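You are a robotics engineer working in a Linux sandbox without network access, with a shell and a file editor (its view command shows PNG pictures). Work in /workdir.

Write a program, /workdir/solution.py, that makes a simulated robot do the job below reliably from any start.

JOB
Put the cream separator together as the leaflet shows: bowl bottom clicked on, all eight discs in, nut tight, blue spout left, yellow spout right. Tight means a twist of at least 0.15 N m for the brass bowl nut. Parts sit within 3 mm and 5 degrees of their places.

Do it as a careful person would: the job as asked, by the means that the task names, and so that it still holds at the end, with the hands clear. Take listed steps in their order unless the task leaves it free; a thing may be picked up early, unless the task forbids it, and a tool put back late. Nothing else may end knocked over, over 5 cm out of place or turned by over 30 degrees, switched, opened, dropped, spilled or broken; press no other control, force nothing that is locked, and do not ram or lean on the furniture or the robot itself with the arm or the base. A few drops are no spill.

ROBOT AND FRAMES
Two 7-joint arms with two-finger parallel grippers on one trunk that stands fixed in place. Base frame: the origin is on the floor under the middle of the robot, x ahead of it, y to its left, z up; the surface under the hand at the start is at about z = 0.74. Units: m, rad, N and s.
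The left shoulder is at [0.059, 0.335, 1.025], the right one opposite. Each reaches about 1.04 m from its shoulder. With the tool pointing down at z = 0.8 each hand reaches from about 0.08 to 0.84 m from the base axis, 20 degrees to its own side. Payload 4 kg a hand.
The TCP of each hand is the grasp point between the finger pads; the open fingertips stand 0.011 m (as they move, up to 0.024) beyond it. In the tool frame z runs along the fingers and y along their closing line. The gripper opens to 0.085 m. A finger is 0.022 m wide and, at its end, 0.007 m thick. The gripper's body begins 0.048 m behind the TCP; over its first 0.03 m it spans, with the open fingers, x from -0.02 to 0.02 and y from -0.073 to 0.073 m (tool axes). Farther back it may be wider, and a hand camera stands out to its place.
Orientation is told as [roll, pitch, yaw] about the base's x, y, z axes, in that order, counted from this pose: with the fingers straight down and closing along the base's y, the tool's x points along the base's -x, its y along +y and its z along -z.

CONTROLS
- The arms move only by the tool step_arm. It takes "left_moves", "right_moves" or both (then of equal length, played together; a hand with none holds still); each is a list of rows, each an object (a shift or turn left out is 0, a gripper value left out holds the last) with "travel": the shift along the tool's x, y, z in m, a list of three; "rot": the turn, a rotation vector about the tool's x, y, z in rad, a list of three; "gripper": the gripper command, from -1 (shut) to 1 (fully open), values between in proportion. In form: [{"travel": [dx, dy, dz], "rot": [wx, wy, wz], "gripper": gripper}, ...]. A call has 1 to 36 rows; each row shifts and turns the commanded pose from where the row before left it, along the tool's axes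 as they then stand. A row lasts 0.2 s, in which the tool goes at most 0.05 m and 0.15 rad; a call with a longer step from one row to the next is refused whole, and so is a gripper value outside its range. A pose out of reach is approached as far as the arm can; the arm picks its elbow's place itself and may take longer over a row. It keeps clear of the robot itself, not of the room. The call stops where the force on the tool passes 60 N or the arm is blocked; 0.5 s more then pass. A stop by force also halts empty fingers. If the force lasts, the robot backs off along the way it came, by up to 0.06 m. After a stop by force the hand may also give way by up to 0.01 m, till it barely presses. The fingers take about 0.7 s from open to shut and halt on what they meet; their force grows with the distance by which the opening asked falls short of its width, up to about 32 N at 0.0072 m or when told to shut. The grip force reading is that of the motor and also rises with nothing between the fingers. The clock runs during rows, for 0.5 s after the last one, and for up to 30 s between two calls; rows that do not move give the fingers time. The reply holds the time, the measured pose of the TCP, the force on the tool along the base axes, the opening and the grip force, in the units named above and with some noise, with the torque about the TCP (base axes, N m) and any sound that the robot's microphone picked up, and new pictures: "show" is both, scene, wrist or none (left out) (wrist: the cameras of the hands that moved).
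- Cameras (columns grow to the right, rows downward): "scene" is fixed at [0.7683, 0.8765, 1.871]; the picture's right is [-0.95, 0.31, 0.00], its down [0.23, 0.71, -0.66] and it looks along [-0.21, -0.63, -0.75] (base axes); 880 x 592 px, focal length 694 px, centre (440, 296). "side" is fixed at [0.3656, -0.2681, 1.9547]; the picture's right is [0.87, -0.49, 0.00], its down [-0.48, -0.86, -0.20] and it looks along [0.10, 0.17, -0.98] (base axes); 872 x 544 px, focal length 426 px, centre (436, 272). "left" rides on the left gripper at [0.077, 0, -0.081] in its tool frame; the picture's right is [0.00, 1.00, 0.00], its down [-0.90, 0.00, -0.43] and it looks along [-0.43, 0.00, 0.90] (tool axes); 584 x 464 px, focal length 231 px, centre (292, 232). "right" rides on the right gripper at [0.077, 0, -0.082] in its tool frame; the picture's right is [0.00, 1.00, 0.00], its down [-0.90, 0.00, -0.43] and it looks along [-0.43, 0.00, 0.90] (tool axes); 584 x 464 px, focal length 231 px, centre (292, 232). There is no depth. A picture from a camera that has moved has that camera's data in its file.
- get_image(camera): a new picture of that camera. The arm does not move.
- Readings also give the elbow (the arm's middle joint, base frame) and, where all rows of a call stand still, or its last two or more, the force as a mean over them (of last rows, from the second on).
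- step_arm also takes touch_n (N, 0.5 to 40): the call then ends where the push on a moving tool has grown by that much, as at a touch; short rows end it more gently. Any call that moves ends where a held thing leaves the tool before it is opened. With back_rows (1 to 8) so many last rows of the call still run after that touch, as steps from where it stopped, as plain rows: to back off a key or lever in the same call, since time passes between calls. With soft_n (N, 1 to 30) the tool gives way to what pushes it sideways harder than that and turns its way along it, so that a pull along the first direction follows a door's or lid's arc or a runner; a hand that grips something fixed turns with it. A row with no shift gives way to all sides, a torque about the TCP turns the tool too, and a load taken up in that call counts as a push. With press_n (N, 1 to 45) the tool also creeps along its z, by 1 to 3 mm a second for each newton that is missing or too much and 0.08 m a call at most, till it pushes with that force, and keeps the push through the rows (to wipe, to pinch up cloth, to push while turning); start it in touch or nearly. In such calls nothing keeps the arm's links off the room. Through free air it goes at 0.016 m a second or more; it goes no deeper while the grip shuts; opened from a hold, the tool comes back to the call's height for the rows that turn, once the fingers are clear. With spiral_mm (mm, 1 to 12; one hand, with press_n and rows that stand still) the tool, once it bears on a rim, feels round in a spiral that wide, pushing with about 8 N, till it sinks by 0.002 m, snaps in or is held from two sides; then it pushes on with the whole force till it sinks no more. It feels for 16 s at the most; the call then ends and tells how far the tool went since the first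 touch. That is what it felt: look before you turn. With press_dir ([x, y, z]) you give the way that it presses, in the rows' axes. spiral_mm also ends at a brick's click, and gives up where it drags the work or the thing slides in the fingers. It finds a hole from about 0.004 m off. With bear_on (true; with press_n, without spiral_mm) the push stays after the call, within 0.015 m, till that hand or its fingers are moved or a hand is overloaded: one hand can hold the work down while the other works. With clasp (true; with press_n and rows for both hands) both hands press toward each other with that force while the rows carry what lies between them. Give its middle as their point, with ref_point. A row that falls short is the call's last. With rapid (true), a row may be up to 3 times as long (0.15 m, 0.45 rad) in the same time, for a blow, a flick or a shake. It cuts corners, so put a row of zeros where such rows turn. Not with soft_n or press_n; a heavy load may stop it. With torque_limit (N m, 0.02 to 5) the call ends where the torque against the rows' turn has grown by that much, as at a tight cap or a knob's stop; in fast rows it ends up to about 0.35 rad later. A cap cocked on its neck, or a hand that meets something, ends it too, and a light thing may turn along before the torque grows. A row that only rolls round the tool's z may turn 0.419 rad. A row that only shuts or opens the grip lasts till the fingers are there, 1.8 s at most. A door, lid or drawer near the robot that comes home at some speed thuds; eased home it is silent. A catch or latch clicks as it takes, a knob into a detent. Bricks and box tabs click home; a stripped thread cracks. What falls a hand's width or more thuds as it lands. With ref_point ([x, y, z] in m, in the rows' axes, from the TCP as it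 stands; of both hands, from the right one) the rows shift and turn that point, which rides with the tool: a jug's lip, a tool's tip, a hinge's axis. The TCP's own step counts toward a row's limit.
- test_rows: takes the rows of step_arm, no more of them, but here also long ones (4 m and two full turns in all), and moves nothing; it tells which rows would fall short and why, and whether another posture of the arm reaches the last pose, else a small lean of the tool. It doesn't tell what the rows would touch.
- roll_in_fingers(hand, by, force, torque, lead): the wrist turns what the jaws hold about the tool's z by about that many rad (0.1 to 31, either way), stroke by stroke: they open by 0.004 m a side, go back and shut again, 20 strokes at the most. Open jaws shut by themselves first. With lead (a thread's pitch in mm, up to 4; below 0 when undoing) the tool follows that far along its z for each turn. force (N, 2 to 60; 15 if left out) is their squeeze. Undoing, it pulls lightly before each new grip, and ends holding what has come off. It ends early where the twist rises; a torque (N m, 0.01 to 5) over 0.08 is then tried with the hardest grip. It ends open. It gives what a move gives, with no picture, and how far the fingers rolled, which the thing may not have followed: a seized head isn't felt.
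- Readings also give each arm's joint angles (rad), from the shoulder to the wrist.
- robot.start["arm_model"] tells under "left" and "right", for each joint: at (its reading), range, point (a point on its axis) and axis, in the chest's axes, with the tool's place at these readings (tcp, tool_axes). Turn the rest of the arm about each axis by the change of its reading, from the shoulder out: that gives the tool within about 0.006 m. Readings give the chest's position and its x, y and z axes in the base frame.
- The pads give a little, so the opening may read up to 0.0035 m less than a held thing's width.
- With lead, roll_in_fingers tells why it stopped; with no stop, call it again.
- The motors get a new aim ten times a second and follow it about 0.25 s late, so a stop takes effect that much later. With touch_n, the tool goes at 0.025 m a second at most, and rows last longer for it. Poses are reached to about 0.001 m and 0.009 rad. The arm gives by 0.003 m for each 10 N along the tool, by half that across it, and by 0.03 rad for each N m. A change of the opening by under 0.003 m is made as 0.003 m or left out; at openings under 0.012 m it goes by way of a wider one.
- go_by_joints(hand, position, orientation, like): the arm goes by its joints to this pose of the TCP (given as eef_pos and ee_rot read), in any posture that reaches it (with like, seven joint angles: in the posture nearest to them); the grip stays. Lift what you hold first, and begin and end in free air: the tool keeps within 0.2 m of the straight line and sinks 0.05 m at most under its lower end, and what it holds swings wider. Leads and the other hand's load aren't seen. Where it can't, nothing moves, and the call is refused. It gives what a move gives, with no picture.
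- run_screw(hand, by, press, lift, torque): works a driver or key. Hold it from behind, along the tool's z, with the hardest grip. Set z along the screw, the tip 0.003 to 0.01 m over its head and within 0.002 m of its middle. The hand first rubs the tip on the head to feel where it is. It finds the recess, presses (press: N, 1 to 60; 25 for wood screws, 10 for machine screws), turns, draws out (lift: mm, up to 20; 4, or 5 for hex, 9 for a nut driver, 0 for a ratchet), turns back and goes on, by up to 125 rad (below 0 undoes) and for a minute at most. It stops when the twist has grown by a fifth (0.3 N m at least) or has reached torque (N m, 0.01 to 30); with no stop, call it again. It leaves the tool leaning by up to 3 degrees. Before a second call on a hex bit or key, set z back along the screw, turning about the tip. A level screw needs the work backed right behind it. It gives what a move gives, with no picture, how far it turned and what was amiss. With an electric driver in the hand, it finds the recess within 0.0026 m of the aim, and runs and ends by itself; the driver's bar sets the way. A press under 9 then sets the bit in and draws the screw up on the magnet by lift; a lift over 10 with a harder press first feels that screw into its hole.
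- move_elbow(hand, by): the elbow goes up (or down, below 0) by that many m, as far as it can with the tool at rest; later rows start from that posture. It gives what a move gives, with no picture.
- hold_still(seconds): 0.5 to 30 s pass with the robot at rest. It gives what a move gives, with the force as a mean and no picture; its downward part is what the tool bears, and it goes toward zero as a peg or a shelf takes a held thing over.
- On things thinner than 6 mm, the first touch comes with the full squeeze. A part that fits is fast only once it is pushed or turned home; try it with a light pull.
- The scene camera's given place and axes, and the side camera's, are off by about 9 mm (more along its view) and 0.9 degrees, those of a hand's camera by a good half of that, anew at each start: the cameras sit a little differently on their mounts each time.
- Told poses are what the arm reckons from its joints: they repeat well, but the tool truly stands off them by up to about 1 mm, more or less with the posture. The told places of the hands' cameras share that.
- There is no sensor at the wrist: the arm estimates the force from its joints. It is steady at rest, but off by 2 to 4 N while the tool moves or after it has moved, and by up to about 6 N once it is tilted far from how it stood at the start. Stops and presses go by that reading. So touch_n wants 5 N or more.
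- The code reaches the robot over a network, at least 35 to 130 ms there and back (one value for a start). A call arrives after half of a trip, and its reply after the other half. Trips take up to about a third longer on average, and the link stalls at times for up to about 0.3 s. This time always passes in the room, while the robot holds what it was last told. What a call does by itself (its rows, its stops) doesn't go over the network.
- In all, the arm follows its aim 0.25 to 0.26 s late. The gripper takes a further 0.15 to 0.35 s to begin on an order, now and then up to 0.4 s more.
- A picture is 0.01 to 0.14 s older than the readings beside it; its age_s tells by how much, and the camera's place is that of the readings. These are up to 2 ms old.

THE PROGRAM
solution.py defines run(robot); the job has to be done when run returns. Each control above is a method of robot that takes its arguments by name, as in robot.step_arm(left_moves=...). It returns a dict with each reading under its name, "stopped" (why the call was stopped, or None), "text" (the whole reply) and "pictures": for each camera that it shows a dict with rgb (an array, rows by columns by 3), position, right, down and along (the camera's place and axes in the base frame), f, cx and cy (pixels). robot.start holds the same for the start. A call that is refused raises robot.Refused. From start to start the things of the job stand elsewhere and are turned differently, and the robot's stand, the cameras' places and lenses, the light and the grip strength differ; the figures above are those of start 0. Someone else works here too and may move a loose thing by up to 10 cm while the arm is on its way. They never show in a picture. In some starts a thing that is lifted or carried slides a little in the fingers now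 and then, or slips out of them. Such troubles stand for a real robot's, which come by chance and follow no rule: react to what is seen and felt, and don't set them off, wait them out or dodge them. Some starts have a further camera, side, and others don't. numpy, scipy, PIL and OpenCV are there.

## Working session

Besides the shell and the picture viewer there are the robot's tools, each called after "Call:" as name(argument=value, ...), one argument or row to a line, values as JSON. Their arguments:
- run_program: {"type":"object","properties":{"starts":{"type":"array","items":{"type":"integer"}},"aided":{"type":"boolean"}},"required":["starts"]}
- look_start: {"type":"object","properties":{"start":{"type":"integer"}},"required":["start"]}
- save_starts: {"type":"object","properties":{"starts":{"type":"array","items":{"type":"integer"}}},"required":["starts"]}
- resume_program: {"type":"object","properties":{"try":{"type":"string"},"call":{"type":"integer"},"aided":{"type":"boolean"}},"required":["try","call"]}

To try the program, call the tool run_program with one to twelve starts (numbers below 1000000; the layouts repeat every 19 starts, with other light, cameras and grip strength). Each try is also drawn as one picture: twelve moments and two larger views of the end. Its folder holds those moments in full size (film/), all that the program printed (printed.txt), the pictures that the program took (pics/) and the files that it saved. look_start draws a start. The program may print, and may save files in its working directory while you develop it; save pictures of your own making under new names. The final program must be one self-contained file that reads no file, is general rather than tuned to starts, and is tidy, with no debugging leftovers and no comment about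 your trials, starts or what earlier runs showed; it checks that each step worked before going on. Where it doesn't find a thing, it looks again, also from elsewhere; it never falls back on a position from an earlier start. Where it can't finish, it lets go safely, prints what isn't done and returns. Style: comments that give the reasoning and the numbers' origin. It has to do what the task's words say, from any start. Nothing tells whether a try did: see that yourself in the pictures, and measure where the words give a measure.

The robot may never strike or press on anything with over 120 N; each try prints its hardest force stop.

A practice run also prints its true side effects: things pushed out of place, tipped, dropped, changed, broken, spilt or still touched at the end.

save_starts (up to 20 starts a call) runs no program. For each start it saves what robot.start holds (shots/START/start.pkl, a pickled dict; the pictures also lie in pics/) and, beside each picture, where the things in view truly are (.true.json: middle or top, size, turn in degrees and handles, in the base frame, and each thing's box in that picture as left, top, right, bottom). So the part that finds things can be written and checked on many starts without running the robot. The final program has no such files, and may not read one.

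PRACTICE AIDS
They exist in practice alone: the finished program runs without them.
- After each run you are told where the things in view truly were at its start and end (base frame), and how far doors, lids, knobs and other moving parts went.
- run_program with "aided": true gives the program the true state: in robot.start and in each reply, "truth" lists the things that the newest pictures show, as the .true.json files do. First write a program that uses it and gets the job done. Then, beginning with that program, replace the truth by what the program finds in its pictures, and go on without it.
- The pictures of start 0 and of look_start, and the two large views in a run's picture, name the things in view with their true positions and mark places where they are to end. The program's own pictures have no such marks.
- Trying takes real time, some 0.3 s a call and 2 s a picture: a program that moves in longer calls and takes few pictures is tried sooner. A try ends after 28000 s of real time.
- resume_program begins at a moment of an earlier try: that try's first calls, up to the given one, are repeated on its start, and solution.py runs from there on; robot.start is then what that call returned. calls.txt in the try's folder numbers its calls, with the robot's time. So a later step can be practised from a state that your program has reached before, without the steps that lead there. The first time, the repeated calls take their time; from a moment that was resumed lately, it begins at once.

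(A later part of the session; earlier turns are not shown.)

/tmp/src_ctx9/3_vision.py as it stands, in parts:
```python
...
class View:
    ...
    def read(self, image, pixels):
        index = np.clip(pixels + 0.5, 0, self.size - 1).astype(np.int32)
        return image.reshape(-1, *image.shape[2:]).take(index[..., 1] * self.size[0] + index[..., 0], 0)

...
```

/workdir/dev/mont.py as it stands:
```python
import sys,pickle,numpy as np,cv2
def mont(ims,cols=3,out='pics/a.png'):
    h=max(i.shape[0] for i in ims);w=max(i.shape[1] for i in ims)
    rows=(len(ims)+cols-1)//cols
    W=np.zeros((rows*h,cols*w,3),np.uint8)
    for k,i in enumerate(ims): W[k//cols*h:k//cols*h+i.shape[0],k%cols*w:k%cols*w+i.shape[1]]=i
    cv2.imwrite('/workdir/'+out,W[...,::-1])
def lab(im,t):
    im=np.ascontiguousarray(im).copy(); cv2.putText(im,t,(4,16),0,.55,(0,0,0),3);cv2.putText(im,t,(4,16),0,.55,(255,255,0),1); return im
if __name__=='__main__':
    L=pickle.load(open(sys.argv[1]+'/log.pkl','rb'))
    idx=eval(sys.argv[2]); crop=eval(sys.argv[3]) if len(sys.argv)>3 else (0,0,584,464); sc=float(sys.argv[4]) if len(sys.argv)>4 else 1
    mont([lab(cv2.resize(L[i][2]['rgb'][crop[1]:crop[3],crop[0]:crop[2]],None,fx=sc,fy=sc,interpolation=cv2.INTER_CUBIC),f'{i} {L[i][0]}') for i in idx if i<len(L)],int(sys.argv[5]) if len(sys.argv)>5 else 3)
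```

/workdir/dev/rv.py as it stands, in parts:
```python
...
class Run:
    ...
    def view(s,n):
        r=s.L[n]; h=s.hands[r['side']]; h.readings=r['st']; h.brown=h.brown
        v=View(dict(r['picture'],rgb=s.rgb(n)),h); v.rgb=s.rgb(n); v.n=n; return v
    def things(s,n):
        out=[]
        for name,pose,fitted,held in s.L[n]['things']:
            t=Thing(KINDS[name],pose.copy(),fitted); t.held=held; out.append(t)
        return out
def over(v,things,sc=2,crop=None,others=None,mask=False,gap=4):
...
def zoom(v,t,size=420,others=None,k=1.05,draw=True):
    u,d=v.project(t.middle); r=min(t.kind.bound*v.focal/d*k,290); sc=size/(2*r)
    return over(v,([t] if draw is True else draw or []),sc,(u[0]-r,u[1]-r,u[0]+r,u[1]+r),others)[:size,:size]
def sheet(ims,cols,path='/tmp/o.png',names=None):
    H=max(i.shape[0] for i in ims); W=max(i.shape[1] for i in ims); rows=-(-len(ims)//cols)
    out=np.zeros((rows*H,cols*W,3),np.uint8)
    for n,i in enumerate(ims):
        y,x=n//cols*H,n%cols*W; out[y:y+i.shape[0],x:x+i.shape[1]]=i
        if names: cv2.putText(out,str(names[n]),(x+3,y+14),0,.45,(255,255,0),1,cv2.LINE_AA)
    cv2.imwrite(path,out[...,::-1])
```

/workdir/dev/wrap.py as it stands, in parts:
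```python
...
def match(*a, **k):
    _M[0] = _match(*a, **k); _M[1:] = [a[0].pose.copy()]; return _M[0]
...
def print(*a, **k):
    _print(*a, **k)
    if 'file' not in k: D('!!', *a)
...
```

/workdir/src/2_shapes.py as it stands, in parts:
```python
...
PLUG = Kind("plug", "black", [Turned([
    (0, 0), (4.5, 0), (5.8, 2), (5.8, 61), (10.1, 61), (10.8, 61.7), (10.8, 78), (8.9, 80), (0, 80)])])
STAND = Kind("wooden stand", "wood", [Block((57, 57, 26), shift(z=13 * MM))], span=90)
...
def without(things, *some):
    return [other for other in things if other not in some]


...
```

```bash
cd /workdir; sed -n 1,330p src/7_job.py
```

```text
# ---------------------------------------------------------------------------------------------
# The job
# ---------------------------------------------------------------------------------------------

# Where the left hand first looks from (x, y, z, facing and lean in degrees); the right one
# mirrors it. All are higher than the leaflet, the highest thing. The last two face sideways,
# which tells a shifted camera from shifted things.
SURVEY = [(0.40, 0.52, 1.05, 20, 10), (0.36, 0.28, 1.04, 0, 10), (0.55, 0.44, 1.05, 15, 25),
          (0.56, 0.18, 1.05, -15, 25), (0.50, -0.02, 1.05, -30, 20), (0.48, 0.0, 1.04, -130, 5),
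          (0.48, 0.02, 1.04, 70, 5)]
NUT_TWIST = 0.4  # N m: well over the 0.15 asked for, and the fingers still hold it
THREAD = 1.5  # mm, the pitch of the nut
OFF_AXIS = 1.9 * MM  # the 3 mm that the job allows, less twice the error of seeing it
OFF_TURN = 2.5 * DEG  # likewise for a spout's 5 degrees


@dataclass
class Progress:
    """How far the present step has come."""

    aside: bool = False  # whether the part is only to be put out of the way for now
    placed: Thing = None  # let go in its seat, and not yet found good
    failures: int = 0  # with the present grip
    remedies: int = 0  # for a part that didn't sit well
    dead_ends: int = 0  # searches that didn't find the part, and plans that found no way
    bias: tuple = (0, 0, 0)  # of the aim, after the part has hung on a rim


class Job:
    def __init__(self, robot):
        self.robot, readings = robot, dict(robot.start)
        self.hands = [Hand(robot, readings, side) for side in ("left", "right")]
        self.scene = None
        self.missing = []  # things that aren't where they were believed to be
        self.sought = False  # whether all of these have been looked for
        self.to_do, self.now = list(STEPS), Progress()
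        self.tight = False  # the nut
        self.doubts = []  # parts that are in, but don't seem to sit well

    # ----- Getting about -----

    def park(self, hand):
        if hand.twisted:  # on the way there the tool turns with the arm, which spares the last joint
            turned = lean_and_facing(hand.pose)[1] + hand.bearing(hand.home) - hand.bearing(hand.pose)
            self.travel(hand, posture(place(hand.home), turned))
            hand.unfold()
        elif norm(place(hand.pose) - place(hand.home)) > 20 * MM:
            self.travel(hand, hand.home)

    def make_way(self, hand):
        """Send the other hand home, and unfold this one if it has to be and can."""
        self.park(*without(self.hands, hand))
        if hand.twisted and hand.load is None:
            self.park(hand)

    def can_follow(self, hand, goals):
        self.make_way(hand)  # the robot counts the other arm as in the way
        return hand.can_follow(goals)

    def go(self, hand, goal):
        """Take the hand to a pose by a way that is clear."""
        self.make_way(hand)
        self.travel(hand, goal)

    def travel(self, hand, goal):
        way = hand.load and self.scene.low_route(hand, goal)
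        if not (way and hand.can_follow(way)):
            way = self.scene.route(hand, hand.pose, goal, hand.opening, hand.load, hand.grip)
        try:
            if way is None:
                raise Trouble(f"no clear way for the {hand.side} hand")
            hand.glide(*way, step=0.03 if hand.load else 0.045)
        except Trouble as trouble:
            if "left the tool" not in str(trouble):
                self.scene.refused.append((hand, goal))
            raise

    def look_at(self, hand, thing, like, distance=0.14):
        """A view of the thing from a pose like the given one; None if the arm gets to none."""
        self.make_way(hand)
        for tool in islice(self.scene.viewpoints(hand, thing, like, distance + 1.2 * thing.kind.bound), 6):
            way = self.scene.route(hand, hand.pose, tool, hand.opening)
            if way and hand.can_follow(way):
                self.travel(hand, tool)
                return hand.look()
        return None

    def look_round(self, hand, thing, like):
        """Views of the thing, more of them each time: the first like that pose, then from the sides."""
        views, sides = [], posture(thing.middle + 0.1 * UP, lean_and_facing(like)[1] + np.array([80, -80]) * DEG)
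        for pose in (like, *sides[np.argsort(hand.strain(sides))]):
            view = self.look_at(hand, thing, pose)
            if view:
                views.append(view)
                yield views
        if not views:
            self.scene.refused.append((hand, like))
            raise Trouble(f"the {hand.side} hand can't get a view of the {thing.kind.name}")

    # ----- Finding things -----

    def survey(self):
        """Take pictures of the whole table."""
        for hand in self.hands:
            hand.unfold()
        views = []
        for hand in self.hands:
            for x, y, z, facing, lean in SURVEY:
                hand.glide(posture((x, hand.sign * y, z), hand.sign * facing * DEG, lean * DEG))
                views.append(hand.look())
            hand.glide(raised(hand.pose, 0.04), hand.home)
        return views

    def take_stock(self, views):
        """Find the table, the things on it, and how the hand cameras truly sit."""
        table = Colours(views).table()
        for hand in self.hands:
            own = [view for view in views if view.hand is hand]
            own.sort(key=lambda view: -view.paints[view.free, PAINTS["green"]].sum(dtype=float))
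            base = next((found for view in own for found in find([BASE], [view], [], table)), None)
            if base is None:
                raise Trouble(f"the {hand.side} camera doesn't show the base")
            adjust([base], own, [0.02, 0.02, 0, 0, 0, 0], reaches=(28, 10, 4, 2), hand=hand)
            for view in own:
                view.mask_fingers()
        table = Colours(views).table()
        wanted = [BASE, LEAFLET, STAND, REST] + [step.kind for step in STEPS]
        things = find(wanted, views, [], table)
        for hand in self.hands:
            marks = [replace(thing) for thing in things if not thing.lies and thing.kind not in (RING, LEAFLET)]
            adjust(marks, [view for view in views if view.hand is hand], [3 * MM, 3 * MM, 0, 0, 0, 0],
                   marks, (4, 2, 1.5, 1.5), hand=hand)
        things += find(wanted, views, things, table)  # the truer mounts may bring out more
        if BASE in wanted:
            raise Trouble("the base isn't to be seen")
        self.scene = Scene(table, things)
        for thing in things:
            thing.fitted = thing.kind is BASE
            settle(thing, best_views(thing, views, 8), things)
        self.missing = [Thing(kind, self.scene.seat(STEPS[0], 0)) for kind in wanted if kind in GRIPS]

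    def search(self):
        """Look for what is missing: first where it was, then all over the table."""
        middle, views, self.sought = self.scene.table.mean(0), [], True
        spots = [np.r_[middle + (corner - middle) * share, TABLE]
                 for corner in self.scene.table for share in (0.25, 0.6)]
        last = place(self.missing[-1].pose) * (1, 1, 0) + TABLE * UP
        for number, spot in enumerate([last, last] + sorted(spots, key=lambda spot: norm(spot - last))):
            hand = min(self.hands, key=lambda hand: norm(spot - hand.shoulder))
            aside = (-1) ** number * (70 - 45 * self.now.dead_ends) * DEG  # each search sees it anew
            facing = np.arctan2(*(spot - hand.shoulder)[1::-1]) + aside
            view = self.look_at(hand, Thing(NUT, frame(origin=spot)), posture(spot, facing, 15 * DEG), 0.3)
            views += [view] if view else []
            if view and len(views) > 1:
                wanted = [thing.kind for thing in self.missing]
                for thing in find(wanted, views, self.scene.things, self.scene.table, fallen=True):
                    thing.strayed = True
                    settle(thing, best_views(thing, views), self.scene.things)
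                    self.scene.things.append(thing)
                    self.missing.remove(next(other for other in self.missing if other.kind is thing.kind))
            if not self.missing:
                return

    def lose(self, thing):
        self.scene.things.remove(thing)
        self.missing.append(thing)
        self.sought = False

    def gone(self, thing, view):
        """Whether the view shows that the thing is no longer where it was."""
        others = self.scene.but(thing)
        points = view.lines(thing, others)[0]
        if len(points) < 3 * FEW or fits(thing, [view], others, slides(thing, 4 * MM, MM)).max() > 0.3:
            return False
        # The black plug may show no edges, as in front of the dark base.
        return thing.kind is not PLUG or view.read(view.paints, view.project(points)[0])[:, PAINTS["table"]].mean() > 128

    def inspect(self, hand, thing, like):
        """Look at the thing from near by and correct its pose; its neighbours must be in place too."""
        views, others, believed = [], self.scene.but(thing), thing.pose
        for views in self.look_round(hand, thing, like):
            thing.pose = believed
            fit = locate(thing, views, others)
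            # One view doesn't tell the height and the tilt.
            level = not (thing.propped or thing.strayed or thing.kind is RING)
            if fit > SURE and (len(views) > 1 or fit > PLAIN and level):
                break
        if fit < SURE:
            self.lose(thing)
        for other in others:
            if other.kind in GRIPS and not other.fitted and norm(other.middle - thing.middle) < 0.2 \
                    and views[0].read(views[0].free, views[0].project(other.skin)[0]).all() \
                    and self.gone(other, views[0]):
                self.lose(other)
        if self.missing and not self.sought:
            raise Trouble("not where it was: " + ", ".join(thing.kind.name for thing in self.missing))

    def seen_in_fingers(self, hand, view):
        """Correct the grip by the picture: a part may slide along the pads and turn between them."""
        seen = replace(hand.load, pose=view.tool @ inverse(hand.grip.pose))
        pads = view.tool @ shift(z=finger_reach(hand.opening) - 5 * MM)
        slips = [spread(12 * MM, 3 * MM), [0], np.arange(-9, 31, 3) * MM,
                 spread(6 * DEG, 3 * DEG), spread(24 * DEG, 3 * DEG), [0]]
        freedom, believed = [MM, MM, 0.8 * MM, 2 * DEG, 3 * DEG, DEG], seen.skin
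        fit = refit(seen, [view], self.scene.but(hand.load), pads, slips, freedom)
        # The fingers hide much of a small part; a faint fit will do where it bears out the belief.
        if fit < (FAINT if norm(seen.skin - believed).max() < 2.5 * MM else SURE):
            return False
        hand.load.pose, hand.grip = seen.pose, replace(hand.grip, pose=inverse(seen.pose) @ view.tool)
        return True

    def find_separator(self, views, kinds):
        """Correct the separator's place as this arm, standing so, sees its parts of these kinds."""
        parts = [thing for thing in self.scene.fitted() if thing.kind in kinds]
        whole, others = as_one(parts), without(self.scene.things, *parts)
        # A flat or partial view tells less than is known.
        views = [view for view in views if unit(view.eye - whole.middle)[2] > 0.7
                 and view.read(view.free, view.project(whole.skin)[0]).mean() > 0.3]
        seen = replace(whole)
        adjust([seen], views, [1.5 * MM, 1.5 * MM, 0, 0, 0, 0], others, (4, 2, 1.5, 1.5))
        if match(seen, views, others) > 0.3:
            change = seen.pose @ inverse(whole.pose)
            for thing in self.scene.fitted():
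                thing.pose = change @ thing.pose

    # ----- Picking and placing -----

    def choose(self, thing, step, holder=None, to_seat=True):
        """The best leg whose way is clear and within the arm's reach; none if there is none."""
        for margin in MARGINS:
            self.scene.margin = margin
            for leg in Planner(self.scene, thing, step).options(self.hands, holder, to_seat and not self.now.aside):
                hand, grip = leg.hand, replace(leg.grip, pose=inverse(thing.pose) @ leg.start)
                lifted = raised(leg.start, self.scene.lift(thing))
                way = self.scene.route(hand, lifted, raised(leg.end, leg.hover), grip.width, thing, grip)
                lead = [] if holder else [raised(leg.start, 3 * LIFT), leg.start, lifted]
                if way and self.can_follow(hand, lead + way + [leg.end]):
                    return leg
        self.scene.margin = MARGINS[0]
        return None

    def take(self, step):
        """Pick up a part for the step and give the hand that has it; none if it has to be planned anew."""
        for thing in sorted(self.scene.loose(step.kind), key=self.scene.off_axis):
            leg = self.choose(thing, step)
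            if leg:
                break
        else:
            self.lose(thing)  # it may lie otherwise than believed
            self.now.dead_ends += 1
            raise Trouble(f"no way is found to pick up the {step.kind.name}")
        hand, grip, planned = leg.hand, leg.grip, thing.pose
        self.inspect(hand, thing, leg.start)
        if norm(thing.skin - moved(planned, thing.kind.skin)).max() > 4 * MM:
            return None
        tool = thing.pose @ inverse(planned) @ leg.start
        hand.set_jaws(grip.gap)
        self.go(hand, raised(tool, LIFT))
        hand.hit(raised(tool, LIFT))
        if self.gone(thing, hand.look()):
            self.lose(thing)
            raise Trouble(f"the {thing.kind.name} has been moved")
        if hand.glide(raised(tool, 4 * MM), step=0.01, touch_n=15):
            raise Trouble(f"the fingers met something on the way to the {thing.kind.name}")
        if thing.kind is DISC and grip.width < 30 * MM:
            # Its neck is only 5 mm high, and fingers that have less than all of it ride over it.
            # So they close in first, and then bear lightly on the shoulder as they shut.
            hand.hit(raised(tool, 3 * MM))
            hand.set_jaws(grip.width + 3.5 * MM)
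            hand.glide(raised(tool, -1.3 * MM), step=2 * MM)
        else:
            hand.hit(tool)
        hand.set_jaws(0)
        if not hand.shut_on(grip):
            opening = hand.opening
            hand.set_jaws(grip.gap)
            raise Trouble(f"the fingers shut to {opening / MM:.0f} mm, which isn't the {thing.kind.name}")
        hand.load, hand.grip, hand.taken_at = thing, replace(grip, pose=inverse(thing.pose) @ tool), tool
        thing.propped = thing.strayed = False
        hand.glide(raised(tool, self.scene.lift(thing)), step=0.012)
        if not self.seen_in_fingers(hand, hand.look()):
            self.put_back(hand)
            self.lose(thing)
            raise Trouble(f"the {thing.kind.name} isn't seen in the fingers")
        return hand

    def let_go(self, hand, opening):
        hand.load = hand.grip = None
        hand.set_jaws(opening)

    def put_back(self, hand):
        """Put whatever the fingers hold where they took it."""
        over = raised(hand.taken_at, self.scene.lift(Thing(hand.load.kind, hand.taken_at @ inverse(hand.grip.pose))))
        if norm(place(over) - place(hand.pose)) > 20 * MM:
            self.go(hand, over)
        self.lower(hand, hand.taken_at)
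        self.let_go(hand, hand.grip.gap)
        hand.glide(raised(hand.pose, LIFT), step=0.012)

    def lower(self, hand, tool):
        """Go down to the tool pose; tell whether something was met first."""
        # 2 mm a row keeps the push under 10 N more, though a stop comes a quarter second late.
        for goal, row in ((raised(tool, 10 * MM), 4 * MM), (tool, 2 * MM)):
            if hand.pose[2, 3] > goal[2, 3] and hand.glide(goal, step=row, touch_n=7):
                return True
        return False

    def set_down(self, hand, leg):
        """Put the load on the table where the leg ends."""
        load, goal = hand.load, leg.end @ inverse(hand.grip.pose)
        self.go(hand, raised(leg.end, LIFT))
        self.seen_in_fingers(hand, hand.look())
        tool = goal @ hand.grip.pose
        hand.hit(raised(tool, LIFT / 2))
        self.lower(hand, raised(tool, -2 * MM))
        hand.glide(raised(hand.pose, 1.5 * MM))  # fingers that press would drag it as they open
        load.pose = leg.rest
        self.let_go(hand, hand.grip.gap)
        back = raised(hand.pose @ shift(z=-1.5 * LIFT), 5 * MM)  # from under a part that falls upright
        hand.glide(back, raised(back, LIFT), step=0.008)

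    def aim(self, hand, step, axes, height):
        """See the load and its host in one picture, and bring the load so high over its seat.
        Give the tool's pose for the end of the way down."""
        view = hand.look()
        if not self.seen_in_fingers(hand, view):
            raise Trouble(f"the {step.kind.name} isn't seen in the fingers")
        self.find_separator([view], [BASE, *GRIPS] if step.host in (None, BASE) else [step.host])
        tool = frame(axes, place(self.scene.seat(step, step.stop)) + self.now.bias) @ hand.grip.pose
        if norm(rotation_vector(inverse(view.tool) @ tool)) > 6 * DEG:
```

```bash
cd /workdir; sed -n 330,650p src/7_job.py; cat dev/wrap.py
```

```text
        if norm(rotation_vector(inverse(view.tool) @ tool)) > 6 * DEG:
            raise Trouble(f"the {step.kind.name} has turned in the fingers")
        hand.hit(raised(tool, height))
        return tool

    def sink(self, hand, step, tool):
        """Lower the load to the tool pose. Where it bears on a rim, feel round till it goes in."""
        high = np.inf
        for _ in range(6):
            before, touched = high, self.lower(hand, raised(tool, -step.press * MM))
            high = hand.pose[2, 3] - tool[2, 3]
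            if touched and before - 2 * MM < high > 3.5 * MM:  # a first touch may be the reading's noise
                hand.step([{}] * 2, press_n=8, spiral_mm=4, press_dir=(-hand.pose[2, :3]).tolist())
                if hand.pose[2, 3] - tool[2, 3] > high - 1.5 * MM:
                    break
                high = hand.pose[2, 3] - tool[2, 3]
                tool = raised(frame(tool[:3, :3], place(hand.pose)), -high)
            if high < 3.5 * MM:
                return
        raise Trouble(f"the {step.kind.name} stays {high / MM:.0f} mm too high")

    def insert(self, hand, leg, step):
        """Carry the load over its seat, lower it in, and see that it is there."""
        load, goal = hand.load, leg.end @ inverse(hand.grip.pose)
        # From a little to the side, the load doesn't hide its seat from the camera. The later discs
        # need less care than that, as the tube guides them.
        hover = raised(leg.end, leg.hover)
        away = unit((place(goal) - place(hover @ hand.camera)) * (1, 1, 0))
        for share in (0,) if step.kind is DISC and step is not FIRST_DISC else (1, 0.5, 0):
            aside = shift(*away * share * (load.kind.radius + 15 * MM)) @ hover
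            if hand.strain(aside) < 2 and self.scene.room(aside, hand.opening, load, hand.grip) > 5 * MM:
                break
        self.go(hand, aside)
        tool = self.aim(hand, step, goal[:3, :3], leg.hover)
        if step.kind is RING:  # it has 1 mm of play in the bowl, so it is aimed again from close by
            self.lower(hand, raised(tool, 8 * MM))
            tool = self.aim(hand, step, goal[:3, :3], 8 * MM)
        self.sink(hand, step, tool)
        seen, strict = self.seen_in_fingers(hand, hand.look()), self.now.failures < 2
        if (strict and not seen) or norm(place(load.pose) - place(self.scene.seat(step, step.stop))) > 5 * MM:
            raise Trouble(f"the {step.kind.name} isn't seen to have reached its seat")
        if strict and step.kind in (YELLOW, CHAMBER, TANK) and tilt(load.pose) > 2 * DEG:
            # Such a part tilts in the fingers when it hangs, without a force to be felt.
            self.now.bias = self.now.bias + MM * unit(axis(load.pose) * (1, 1, 0))
            raise Trouble(f"the {step.kind.name} hangs on the rim")

    # ----- Making fast -----

    def handiest(self, tools, thing):
        """Of the tool poses for shut fingers at the thing: the hand and the pose that suit best."""
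        def cost(choice):
            room = self.scene.room(raised(choice[1], np.array([0, 0.02])), 0, thing)
            return self.scene.strain(choice[0], raised(choice[1], 0.02)) + 9 * ramp(room, 3 * MM, 0)

        return min(product(self.hands, tools), key=cost)

    @property
    def clicked(self):
        return any("snap" in hand.heard for hand in self.hands)

    def click(self, bottom):
        """Press the bowl bottom's tube with shut fingertips till its catch is heard to take."""
        end = moved(bottom.pose, UP[None] * BOTTOM.height)[0] + finger_reach(0) * UP
        hand, tool = self.handiest(posture(end, np.arange(12) * 30 * DEG), bottom)
        hand.set_jaws(0)
        self.go(hand, raised(tool, 0.02))
        hand.hit(raised(tool, 0.01))
        hand.glide(raised(tool, -4 * MM), step=2 * MM, touch_n=7)
        for force in (20, 30, 38, 45):
            if not self.clicked:
                hand.step([{}] * 6, press_n=force)
        hand.glide(raised(hand.pose, LIFT), step=0.012)
        if not self.clicked:
            raise Trouble("the bowl bottom didn't click")

    def nudge(self, ring, seen):
        """Push the ring's high side inward with a fingertip, till it drops off the bowl's rim."""
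        outward = unit(-axis(seen.pose) * (1, 1, 0))
        # The fingertip is 7 mm thick; it passes 2 mm over the rim, till its far face is 4 mm inside that.
        tip = place(ring.pose) + (41 * outward + 8.3 * UP) * MM
        facings, leans = lattice(np.arctan2(*outward[1::-1]) + np.array([-90, 90]) * DEG, [30 * DEG, 45 * DEG]).T
        hand, tool = self.handiest(posture(tip, facings, leans) @ shift(11 * MM, 0, -finger_reach(0)), ring)
        outside = shift(*14 * MM * outward) @ tool
        hand.set_jaws(0)
        self.go(hand, raised(outside, 0.02))
        hand.hit(outside)
        hand.glide(tool, step=2 * MM, touch_n=7)
        hand.glide(outside, raised(outside, LIFT), step=0.012)

    def tighten(self, hand, nut):
        """Run the nut down its thread till the wrist feels the twist. One that has got tight too
        high up sits cocked, and is first turned back."""
        turns, self.tight = [-1] * self.tight + [2] * 6, False
        for count in turns:
            if hand.load is None:
                # The fingertips may sink by two turns' lead in a call, and must stay clear of the hood.
                tips = place(nut.pose) + (2 + 2 * THREAD) * MM * UP
                tool = posture(tips + finger_reach(29.4 * MM) * UP, lean_and_facing(hand.pose)[1])
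                if norm(place(tool) - place(hand.pose)) > 10 * MM:
                    hand, tool = self.handiest(tool @ spin(np.arange(12) * 30 * DEG), nut)
                    hand.set_jaws(43 * MM)
                    self.go(hand, raised(tool, LIFT))
                hand.hit(tool)
            hand.load = hand.grip = None
            stop = hand.call("roll_in_fingers", hand=hand.side, by=2 * np.pi * count, force=15,
                             torque=NUT_TWIST if count > 0 else 2 * NUT_TWIST, lead=np.sign(count) * THREAD)
            if stop and count > 0:
                break
        hand.glide(raised(hand.pose, LIFT), step=0.012)
        if "torque asked for" not in stop:
            raise Trouble(f"the nut didn't get tight: {stop}")
        self.tight = True

    def sight(self, hand, step):
        """Look at a spout from just outside its pipe. Give it, and how far it is turned from its place."""
        spout = next(thing for thing in self.scene.fitted() if thing.kind is step.kind)
        self.travel(hand, spout.pose @ PIPE_GRIPS[step.kind].pose @ shift(z=-2 * LIFT))
        views, others = [hand.look()], self.scene.but(spout)
        adjust([spout], views, [1.5 * MM, 1.5 * MM, 0, 0, 0, 0], others, (4, 2, 1.5, 1.5))
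        if fit_of(spout, views, others) < FAINT:
            raise Trouble(f"the {step.kind.name}'s pipe isn't seen")
        return spout, wrap(heading(spout.pose) - step.facing * DEG)

    def turn_spout(self, hand, step):
        """Take a spout by its pipe, turn it to its place, and keep hold of it."""
        (spout, turned), grip = self.sight(hand, step), PIPE_GRIPS[step.kind]
        if hand.glide(spout.pose @ grip.pose @ shift(z=-4 * MM), step=0.01, touch_n=10):
            raise Trouble(f"the fingers met something on the way to the {step.kind.name}'s pipe")
        hand.hit(spout.pose @ grip.pose)
        hand.set_jaws(0)
        if not hand.shut_on(grip):
            raise Trouble(f"the fingers haven't got the {step.kind.name}'s pipe")
        spout.pose = spout.pose @ spin(-turned)
        hand.glide(spout.pose @ grip.pose, step=2 * MM)
        hand.hit(spout.pose @ grip.pose)

    def true_up(self):
        """Turn the spouts back where letting go of the parts above has turned them; tell whether they
        stand right. Each hand takes the pipe on its side, so that one spout doesn't drag the other."""
        pairs, gap = list(zip(self.hands, [step for step in STEPS if step.facing])), PIPE_GRIPS[BLUE].gap
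        for hand in self.hands:
            self.park(hand)
            hand.set_jaws(gap)
        for tries_left in range(3, -1, -1):
            try:
                if all(abs(self.sight(*pair)[1]) < OFF_TURN for pair in pairs):
                    return True
                for pair in pairs if tries_left else ():
                    self.turn_spout(*pair)
            except Trouble as trouble:
                print(f"spouts: {trouble}")
            for hand in self.hands[::-1]:
                hand.set_jaws(gap)
                if self.scene.room(hand.pose, gap) < 15 * MM:
                    hand.glide(hand.pose @ shift(z=-2 * LIFT), step=0.012)
        return False

    # ----- The steps -----

    def nearest(self, thing):
        return min(self.hands, key=lambda hand: norm(place(hand.pose) - thing.middle))

    def check(self, thing, step):
        """Look at a part in its seat. Give it as it is seen, if it is, and whether it sits well."""
        hand, others = self.nearest(thing), self.scene.but(thing)
        like = posture(place(hand.pose), lean_and_facing(hand.pose)[1]) if step is FIRST_DISC else hand.pose
        offsets = [spread(2 * MM, 2 * MM)] * 2 + [np.arange(-2, 11, 2) * MM] + [spread(12 * DEG, 3 * DEG)] * 2 + [[0]]
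        freedom = [1.5 * MM, 1.5 * MM, 2 * MM, 4 * DEG, 4 * DEG, 5 * DEG * thing.aimed]
        for views in self.look_round(hand, thing, like):
            if thing.kind in (BLUE, YELLOW) or step is FIRST_DISC:  # the bowl shows well, and marks the axis
                self.find_separator(views, [BOTTOM, HOOD, NUT])
            seen = replace(thing)
            refit(seen, views, others, thing.pose, offsets, freedom)
            fit, turned = fit_of(seen, views, others), heading(inverse(thing.pose) @ seen.pose)
            # The seats centre the parts, so one that is amiss hangs on a rim, 5 mm high or more on
            # one side.
            good = fit > SURE and (seen.skin - thing.skin)[:, 2].max() < 3.5 * MM \
                and abs(turned) * thing.aimed < OFF_TURN
            self.report(thing, seen, fit, views)
            if good and len(views) > 1:  # one view hides a tilt toward the camera
                break
        if fit <= SURE:
            return None, False
        hung = step is FIRST_DISC and hanging(thing, views, others)
        return hung or seen, good and not hung

    def release(self, thing, step):
        thing.pose, thing.fitted, self.now.placed = self.scene.seat(step, step.seat), True, thing

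    def bring(self, step):
        """Go on with bringing the step's part to its seat; tell whether it has been set down instead."""
        hand = next((hand for hand in self.hands if hand.load), None)
        if hand is None:
            if self.missing and not (self.sought and self.scene.loose(step.kind)):
                self.search()
                self.now.dead_ends += not self.scene.loose(step.kind)
                return False
            hand, self.now.failures = self.take(step), 0
            if hand is None:
                return False
        thing = hand.load
        leg = self.choose(thing, step, hand, to_seat=self.now.failures < 4)
        if leg is None:
            self.put_back(hand)
            self.now.dead_ends += 1
            raise Trouble(f"no way is found to carry the {step.kind.name} on")
        if leg.rest is not None:
            self.set_down(hand, leg)
            return True
        self.insert(hand, leg, step)
        self.release(thing, step)
        if step.kind is NUT:
            self.tighten(hand, thing)
        else:
            self.let_go(hand, hand.grip.slack)
            hand.glide(raised(hand.pose, 8 * MM), raised(hand.pose, LIFT), step=0.012)
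        return False

    def finish(self, step):
        """Check the part that was let go, and mend what is amiss; tell whether the step is done."""
        thing = self.now.placed
        thing.pose = self.scene.seat(step, step.seat)
        seen, good = self.check(thing, step)
        fast = {BOTTOM: self.clicked, NUT: self.tight}.get(step.kind)
        if seen is None and not fast:
            self.now.placed = None
            self.lose(thing)
            raise Trouble(f"the {step.kind.name} isn't seen in its seat")
        if step.kind is NUT and not (fast and (good or self.now.remedies)):
            self.now.remedies += fast
            self.tighten(self.nearest(thing), thing)
            return False
        if good and step.host:
            thing.pose = shift(*seen.middle[:2], thing.pose[2, 3]) @ spin(heading(seen.pose))
            if self.scene.off_axis(thing) > OFF_AXIS and self.now.remedies < 2 and step.kind is not PLUG:
                good, self.now.bias = False, self.now.bias - 0.6 * self.scene.offset(thing)
        if not good and not fast and self.now.remedies < 4:
            self.now.remedies += 1
            if step is FIRST_DISC:  # there is more room on its low side
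                self.now.bias = self.now.bias + 0.7 * MM * unit(axis(seen.pose) * (1, 1, 0))
            if step.kind is RING:
                self.nudge(thing, seen)
            else:  # it is taken up again
                thing.pose, thing.fitted, thing.propped, self.now.placed = seen.pose, False, True, None
            return False
        if step.kind is BOTTOM and not fast:
            self.click(seen)
        if not good:
            self.doubts.append(step.kind.name)
        return True

    def recover(self, step):
        """After trouble: see what the fingers still hold, and take them straight up into free air."""
        self.now.failures += 1
        for hand in self.hands:
            load = hand.load
            if load is not None:
                hand.call("hold_still", seconds=1.0)
                if not hand.shut_on(hand.grip) and hand.opening < hand.grip.width:
                    hand.load = hand.grip = None
                    if self.scene.off_axis(load) < 6 * MM:  # it may have fallen into its seat
                        self.release(load, step)
                    else:
                        self.lose(load)
                    hand.set_jaws(30 * MM)
            if hand.load is not None:
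                hand.glide(raised(hand.pose, self.scene.lift(load)), step=0.012)
            elif self.scene.room(hand.pose, hand.opening) < 8 * MM or hand.pose[2, 3] < TABLE + 0.06:
                hand.glide(raised(hand.pose, LIFT), step=0.012)

    def do(self, step, aside=False):
        """Carry the step through, or only put its part aside; tell whether that worked."""
        troubled, self.now = False, Progress(aside)
        for _ in range(30):
            if self.now.dead_ends > 3:
                break
            try:
                if troubled:
                    self.recover(step)
                troubled = False
                if self.finish(step) if self.now.placed else self.bring(step) and aside:
                    return True
            except Trouble as trouble:
                print(f"{step.kind.name}: {trouble}")
                troubled = True
        return False

    def assemble(self):
        self.take_stock(self.survey())
        while self.to_do:
            step = self.to_do[0]
            for later in hemmed_in(self.scene, self.to_do, self.hands) if step.kind is BLUE else ():
                self.do(later, aside=True)
            if not self.do(step):
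                raise Trouble(f"the {step.kind.name} couldn't be put in")
            self.to_do.pop(0)
        if not self.true_up():
            self.doubts.append("spouts")

    def leave(self):
        """Put down whatever is still held, and take the hands away."""
        for hand in sorted(self.hands, key=lambda hand: hand.load is None) if self.scene else ():
            try:
                if hand.load is not None:
                    self.put_back(hand)
                self.park(hand)
            except Trouble as trouble:
                print(f"The {hand.side} hand stays where it is: {trouble}")


def run(robot):
    job = Job(robot)
    try:
        job.assemble()
        print("The separator is put together.", *(f"The {name} may not sit well." for name in job.doubts))
    except Trouble as trouble:
        print(f"Gave up: {trouble}. Not done: " + ", ".join(step.kind.name for step in job.to_do))
    job.leave()


# ===== dev wrapper =====
import pickle, time, traceback, sys
np.set_printoptions(precision=1, suppress=True, linewidth=200)
_LOGF = open('dev.txt', 'w'); _T0 = time.time(); _V = []; _J = []
def D(*a): print('[%d|%d]' % (_J[0].hands[0].readings.get('t', 0), time.time() - _T0), *a, file=_LOGF, flush=True)
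def desc(p):
    l, f = lean_and_facing(p); return '(%.3f,%.3f,%.3f f%d l%d)' % (*place(p), f / DEG, norm(l) / DEG)
_NAMES = {'rubber ring': RING, 'top disc': TOP_DISC, 'separator disc': DISC, 'hood': HOOD, 'blue': BLUE, 'yellow': YELLOW, 'chamber': CHAMBER, 'red float': FLOAT, 'tank': TANK, 'nut': NUT, 'plug': PLUG, 'bottom': BOTTOM}
_TR = [[]]
def terr(th):
    best = None
    for t in _TR[0]:
        k = next((k for n, k in _NAMES.items() if n in t['name']), None)
        if k is th.kind and 'centre' in t:
            c = moved(th.pose, (th.kind.middle + [.0275 * (k.span > 0), 0, 0])[None])[0]; e = c - t['centre']
            if best is None or norm(e) < norm(best[0]): best = e, t
    return 'no truth' if best is None else 'err %s tilt %.1f/%s' % (best[0] / MM, tilt(th.pose) / DEG, best[1].get('tilt'))
def _dump(r):
    with open('views%02d.pkl' % ((len(_V) - 1) // 50), 'ab') as f: pickle.dump(r, f)
def look(self):
    r = self.robot.get_image(camera=self.side); _TR[0] = r.get('truth', []); p = r['pictures'][self.side]
    v = View(p, self); v.n = len(_V)
    _V.append(0); _dump(dict(side=self.side, picture=dict(p, rgb=cv2.imencode('.png', p['rgb'])[1]), st={k: x for k, x in self.readings.items() if k.startswith(self.side)}, truth=_TR[0], by=sys._getframe(1).f_code.co_name + '<' + sys._getframe(2).f_code.co_name,
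                   things=[(t.kind.name, t.pose.copy(), t.fitted, t is self.load) for t in (_J[0].scene.things if _J[0].scene else [])], mount=self.mount, camera=self.camera, brown=self.brown))
    return v
Hand.look = look
def hook(cls, name, after):
    f = getattr(cls, name)
    def g(self, *a, **k):
        r = f(self, *a, **k)
        try: after(self, r, *a, **k)
        except Exception as e: D('hook error', name, repr(e))
        return r
    setattr(cls, name, g)
_match = match; _M = [0]
def match(*a, **k):
    _M[0] = _match(*a, **k); _M[1:] = [a[0].pose.copy()]; return _M[0]
_settle = settle; _F = [0]
def settle(*a):
    _F[0] = _settle(*a); return _F[0]
def fitnow(th, v): return '%.2f v%d' % (_match(replace(th), [v], _J[0].scene.but(th)), v.n)
hook(Job, 'take_stock', lambda s, r, v: D('survey', [(place(h.mount) / MM, rotation_vector(h.mount) / DEG * 10) for h in s.hands], 'missing', [t.kind.name for t in s.missing], 'propped', [t.kind.name for t in s.scene.things if t.propped], 'base', place(s.scene.base.pose) / MM, 'n', len(s.scene.things)))
hook(Job, 'choose', lambda s, r, th, st, holder=None, to_seat=True: D('  NOWAY') if r is None else D('  held' if holder else th.kind.name.upper(), r.hand.side, 'c%.1f' % r.cost, desc(r.start), desc(r.end), 'TIGHT' * (s.scene.margin < .005), 'seat' if r.rest is None else 'STOP tilt %d>%d>%d' % (tilt(th.pose) / DEG, tilt(r.end @ inverse(r.grip.pose)) / DEG, tilt(r.rest) / DEG)))
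hook(Job, 'inspect', lambda s, r, h, th, like: D('  inspect v%d %.2f' % (len(_V) - 1, _F[0]), terr(th), 'PROPPED' * th.propped))
_ff = Job.seen_in_fingers
def ff(s, h, v):
    a = inverse(h.grip.pose); m = h.load.kind.middle[None]
    r = _ff(s, h, v); b = inverse(h.grip.pose)
    D('  fingers' if r else '  UNSEEN', fitnow(h.load, v), terr(h.load), 'op %.1f' % (h.opening / MM), 'chg', (moved(b, m) - moved(a, m))[0] / MM, '%.1f' % (norm(rotation_vector(b @ inverse(a))) / DEG))
    return r
Job.seen_in_fingers = ff
_fh = Job.find_separator
def fh(s, v, st):
    b = place(s.scene.base.pose).copy(); _fh(s, v, st); a = place(s.scene.base.pose); D('  host %.2f' % _M[0], 'moved', (a - b)[:2] / MM, 'at', a[:2] / MM)
Job.find_separator = fh
def off(h): return (place(h.load.pose) - place(_J[0].scene.seat(_J[0].to_do[0], 0))) / MM if h.load else ''
hook(Job, 'lower', lambda s, r, h, *a: D('  lower', 'TOUCH' if r else '', off(h), h.reading('wrist_force')))
hook(Hand, 'step', lambda h, r, *a, **k: 'spiral_mm' in k and D('  SPIRAL', off(h), r[:70]))
hook(Hand, 'unfold', lambda h, r: _J[0].scene and D('  UNFOLD', h.side, h.reading('joint angles')))
hook(Job, 'set_down', lambda s, r, *a: D('  set down'))
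Job.report = lambda s, th, seen, fit, views: D('  check%d %.2f v%d' % (len(views), fit, len(_V) - 1), 'off', (seen.middle - th.middle) / MM, 'axis', s.scene.offset(seen)[:2] / MM, 'tilt %.1f' % (tilt(seen.pose) / DEG), 'turn %d' % (wrap(heading(seen.pose) - heading(th.pose)) / DEG) * int(th.aimed), 'seat', terr(th))
hook(Job, 'search', lambda s, r: D('  FOUND', [(t.kind.name, t.middle / MM, round(tilt(t.pose) / DEG), t.propped) for t in s.scene.things[-1:]]))
hook(Job, 'nudge', lambda s, r, *a: D('  NUDGE'))
hook(Job, 'click', lambda s, r, *a: D('  click'))
def why(s, g):
    poses = s.path(g); poses = poses[np.unique(np.linspace(0, len(poses) - 1, 37).round().astype(int))]
    try: return s.robot.test_rows(**{s.side + '_moves': rows_between(poses)})['text'].replace('\n', ' ')[:170]
    except Exception as e: return repr(e)[:150]
hook(Hand, 'can_follow', lambda s, r, g: r or D('  CANNOT', s.side, desc(g[0]), desc(g[-1]), why(s, g)))
def noted(s, r, reply, aim=None):
    x = [l[:150] for l in reply['text'].split('\n') if l.startswith(('heard', 'fingers rolled')) or ('stopped' in l and 'as was asked' not in l and 'sank' not in l)]
    if x: D('    ', x)
hook(Hand, 'note', noted)
_print = print
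def print(*a, **k):
    _print(*a, **k)
    if 'file' not in k: D('!!', *a)
_glide = Hand.glide; _E = []
def glide(s, *g, **k):
    d = norm(place(g[-1]) - place(s.pose)); r = _glide(s, *g, **k); e = inverse(g[-1]) @ s.pose
    if not r: _E.append((d / MM, norm(place(e)) / MM, norm(rotation_vector(e)) / DEG))
    return r
Hand.glide = glide
_init = Job.__init__
def init(s, robot): _init(s, robot); _J.append(s)
Job.__init__ = init
_run = run
def run(robot):
    try: _run(robot)
    except BaseException: D(traceback.format_exc()); _print(traceback.format_exc()[-150:])
    finally:
        import resource; D('END peak MB', resource.getrusage(0).ru_maxrss // 1024, 'cpu %d' % time.process_time())
def uppers():
    b = place(_J[0].scene.base.pose)[:2]; out = []
    for t in _TR[0]:
        k = next((k for n, k in _NAMES.items() if n in t['name']), None)
        if k in (BLUE, YELLOW, CHAMBER, TANK, FLOAT, PLUG) and 'centre' in t:
            c = np.array(t['centre'][:2])
            if k.span: a = (t['yaw'] + 180 * (k is BLUE)) * DEG; c = c - .0275 * np.array([np.cos(a), np.sin(a)])
            out.append('%s %s%s' % (k.name[-5:] if not k.span else k.name[:4], (c - b) / MM, ' y%.0f' % t['yaw'] if k.span else ''))
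    return ' '.join(sorted(out))
hook(Job, 'sight', lambda s, r, h, st: D('  SIGHT', st.kind.name[:4], 'turned %.1f' % (r[1] / DEG), s.scene.offset(r[0])[:2] / MM, 'v%d' % (len(_V) - 1), '|', uppers()))
hook(Job, 'turn_spout', lambda s, r, h, st: D('  turned', 'op %.1f' % (h.opening / MM), h.reading('wrist_force'), h.reading('moment') * 10))
_hanging = hanging
def hanging(d, *a):
    r = _hanging(d, *a); D('  HANG', r is not None and 'low side %d' % (np.arctan2(*axis(r.pose)[1::-1]) / DEG), terr(d)); return r
hook(Scene, 'low_route', lambda s, r, h, g: r is None and g[2, 3] > h.pose[2, 3] + .08 and D('  NOLOW'))
```

```bash
cd /workdir; ls runs | tail -30; d=$(ls -d runs/028*80); grep -n "PLUG\|plug" $d/dev.txt | head -8; tail -42 $d/dev.txt | cut -c1-200 | head -30; cat dev/rv.py
```

```text
024_start52
024_start53
024_start54
024_start55
024_start56
024_start57
024_start58
024_start59
025_start64
025_start66
025_start67
025_start69
025_start70
025_start71
025_start72
025_start74
025_start76
025_start78
026_start74
027_start66
028_start79
028_start80
028_start81
028_start82
028_start85
028_start86
028_start87
028_start88
028_start91
028_start94
268:[1317|5230] PLUG left c2.9 (0.616,0.010,0.825 f45 l29) (0.529,0.200,0.825 f0 l29)  STOP tilt 0>0>0
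269:[1333|5277] !! plug: not where it was: plug
271:[1415|5477]   FOUND [('plug', array([609.8,   3.6, 780. ]), 0, False)]
272:[1415|5498] PLUG left c2.9 (0.616,0.010,0.825 f45 l29) (0.529,0.200,0.825 f0 l29)  STOP tilt 0>0>0
273:[1444|5536] !! plug: not where it was: plug
274:[1454|5559]   FOUND [('plug', array([610.1,   3.3, 780. ]), 0, False)]
275:[1454|5579] PLUG left c2.9 (0.616,0.009,0.825 f45 l29) (0.529,0.200,0.825 f0 l29)  STOP tilt 0>0>0
276:[1483|5616] !! plug: not where it was: plug
[1454|5559]   FOUND [('plug', array([610.1,   3.3, 780. ]), 0, False)]
[1454|5579] PLUG left c2.9 (0.616,0.009,0.825 f45 l29) (0.529,0.200,0.825 f0 l29)  STOP tilt 0>0>0
[1483|5616] !! plug: not where it was: plug
[1493|5642]   FOUND [('plug', array([609.9,   3.6, 780. ]), 0, False)]
[1493|5663] PLUG left c2.9 (0.616,0.010,0.825 f45 l29) (0.529,0.200,0.825 f0 l29)  STOP tilt 0>0>0
[1522|5703] !! plug: not where it was: plug
[1532|5729]   FOUND [('plug', array([610. ,   3.4, 780. ]), 0, False)]
[1532|5752] PLUG left c2.9 (0.616,0.009,0.825 f45 l29) (0.529,0.200,0.825 f0 l29)  STOP tilt 0>0>0
[1560|5795] !! plug: not where it was: plug
[1570|5814]   FOUND [('plug', array([610.1,   3.8, 780. ]), 0, False)]
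[1570|5835] PLUG left c2.9 (0.616,0.010,0.825 f45 l29) (0.529,0.200,0.825 f0 l29)  STOP tilt 0>0>0
[1598|5883] !! plug: not where it was: plug
[1608|5910]   FOUND [('plug', array([610. ,   3.7, 780. ]), 0, False)]
[1608|5930] PLUG left c2.9 (0.616,0.010,0.825 f45 l29) (0.529,0.200,0.825 f0 l29)  STOP tilt 0>0>0
[1636|5969] !! plug: not where it was: plug
[1646|5988]   FOUND [('plug', array([610.1,   4.1, 780. ]), 0, False)]
[1646|6007] PLUG left c2.9 (0.616,0.010,0.825 f45 l29) (0.529,0.200,0.825 f0 l29)  STOP tilt 0>0>0
[1673|6050] !! plug: not where it was: plug
[1684|6075]   FOUND [('plug', array([609.6,   4.1, 780. ]), 0, False)]
[1684|6096] PLUG left c2.9 (0.616,0.010,0.825 f45 l29) (0.529,0.200,0.825 f0 l29)  STOP tilt 0>0>0
[1712|6137] !! plug: not where it was: plug
[1723|6164]   FOUND [('plug', array([609.6,   3.8, 780. ]), 0, False)]
[1723|6185] PLUG left c2.9 (0.616,0.010,0.825 f45 l29) (0.529,0.200,0.825 f0 l29)  STOP tilt 0>0>0
[1751|6228] !! plug: not where it was: plug
[1761|6250]   FOUND [('plug', array([610.,   4., 780.]), 0, False)]
[1761|6272] PLUG left c2.9 (0.616,0.010,0.825 f45 l29) (0.529,0.200,0.825 f0 l29)  STOP tilt 0>0>0
[1788|6312] !! plug: not where it was: plug
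[1803|6350]   FOUND [('plug', array([609.6,   3.8, 780. ]), 0, False)]
[1803|6369] PLUG left c2.9 (0.616,0.010,0.825 f45 l29) (0.529,0.200,0.825 f0 l29)  STOP tilt 0>0>0
[1823|6385]   UNFOLD right [-0.4  0.   0.3  1.6 -0.   1.5  0.6]
"""views of real-solution runs"""
import sys,pickle,glob,time,numpy as np
sys.path.insert(0,'/workdir/dev')
from mont import mont,lab
for f in sorted(glob.glob('/workdir/src/[1-7]_*.py')): exec(compile(open(f).read(),f,'exec'))
np.set_printoptions(precision=1,suppress=True,linewidth=200)
KINDS={k.name:k for k in list(globals().values()) if isinstance(k,Kind)}
class Run:
    def __init__(s,run):
        s.dir=glob.glob(f'/workdir/runs/{run}')[0]; s.L=[]
        for name in sorted(glob.glob(s.dir+'/views*.pkl')):
            f=open(name,'rb')
            while f.peek(1):
                r=pickle.load(f); s.L+=r if isinstance(r,list) else [r]
        assert s.L
        s.hands={}
        for side in ('left','right'):
            h=s.hands[side]=Hand(None,{side+'_ee_rot':[0,0,0],side+'_eef_pos':[0,0,0]},side); last=[r for r in s.L if r['side']==side]
            if last: h.mount=last[-1]['mount']; h.camera=last[-1]['camera']
    def rgb(s,n): return cv2.imdecode(s.L[n]['picture']['rgb'],1)
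    def view(s,n):
        r=s.L[n]; h=s.hands[r['side']]; h.readings=r['st']; h.brown=h.brown
        v=View(dict(r['picture'],rgb=s.rgb(n)),h); v.rgb=s.rgb(n); v.n=n; return v
    def things(s,n):
        out=[]
        for name,pose,fitted,held in s.L[n]['things']:
            t=Thing(KINDS[name],pose.copy(),fitted); t.held=held; out.append(t)
        return out
def over(v,things,sc=2,crop=None,others=None,mask=False,gap=4):
    im=v.rgb.copy()
    if mask: im[~v.free]=(im[~v.free]*.6+[0,80,0]).astype(np.uint8)
    im=cv2.resize(im,None,fx=sc,fy=sc,interpolation=cv2.INTER_CUBIC)
    for t in things:
        P,n=v.lines(t,[o for o in (others or things) if o is not t],gap)
        for x,y in ((v.project(P)[0]+.5)*sc-.5).round().astype(int): im[max(y-(sc>2),0):y+1,max(x-(sc>2),0):x+1]=(255,0,255)
    if crop is not None: im=im[int(max(crop[1],0)*sc):int(crop[3]*sc),int(max(crop[0],0)*sc):int(crop[2]*sc)]
    return im
def zoom(v,t,size=420,others=None,k=1.05,draw=True):
    u,d=v.project(t.middle); r=min(t.kind.bound*v.focal/d*k,290); sc=size/(2*r)
    return over(v,([t] if draw is True else draw or []),sc,(u[0]-r,u[1]-r,u[0]+r,u[1]+r),others)[:size,:size]
def sheet(ims,cols,path='/tmp/o.png',names=None):
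    H=max(i.shape[0] for i in ims); W=max(i.shape[1] for i in ims); rows=-(-len(ims)//cols)
    out=np.zeros((rows*H,cols*W,3),np.uint8)
    for n,i in enumerate(ims):
        y,x=n//cols*H,n%cols*W; out[y:y+i.shape[0],x:x+i.shape[1]]=i
        if names: cv2.putText(out,str(names[n]),(x+3,y+14),0,.45,(255,255,0),1,cv2.LINE_AA)
    cv2.imwrite(path,out[...,::-1])
```

```bash
cd /workdir; cat > /tmp/a.py <<'E'
exec(open('dev/rv.py').read())
R=Run('028*80')
idx=[n for n,r in enumerate(R.L) if n>len(R.L)-14]
for n in idx: print(n,R.L[n]['by'],R.L[n]['side'])
ims=[];names=[]
for n in idx:
    if 'inspect' in R.L[n]['by'] or 'look_round' in R.L[n]['by']:
        v=R.view(n); th=R.things(n); p=[t for t in th if t.kind is PLUG]
        if p:
            ims.append(over(v,p,1,others=th)); names.append(n)
            ims.append(zoom(v,p[0],464,others=th,k=1.3,draw=False)); names.append(n)
            print(n,match(replace(p[0]),[v],without(th,p[0])), [ (t.kind.name,t.middle) for t in th if t.kind is STAND])
sheet(ims[:6],2,names=names)
E
python3 /tmp/a.py
```

```text
249 look_at<look_round left
250 look_at<look_round left
251 look_at<look_round left
252 look_at<search left
253 look_at<search left
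254 look_at<look_round left
255 look_at<look_round left
256 look_at<look_round left
257 look_at<search left
258 look_at<search left
259 look_at<look_round left
260 look_at<look_round left
261 look_at<look_round left
249 0.23655954471304397 [('wooden stand', array([ 0.4, -0.1,  0.8]))]
250 0.32846022940970754 [('wooden stand', array([ 0.4, -0.1,  0.8]))]
251 0.36811994664809283 [('wooden stand', array([ 0.4, -0.1,  0.8]))]
254 0.20715263241627177 [('wooden stand', array([ 0.4, -0.1,  0.8]))]
255 0.35044708767452754 [('wooden stand', array([ 0.4, -0.1,  0.8]))]
256 0.40013378367704505 [('wooden stand', array([ 0.4, -0.1,  0.8]))]
259 0.18951502002653528 [('wooden stand', array([ 0.4, -0.1,  0.8]))]
260 0.338116877787822 [('wooden stand', array([ 0.4, -0.1,  0.8]))]
261 0.3179687724393957 [('wooden stand', array([ 0.4, -0.1,  0.8]))]
```

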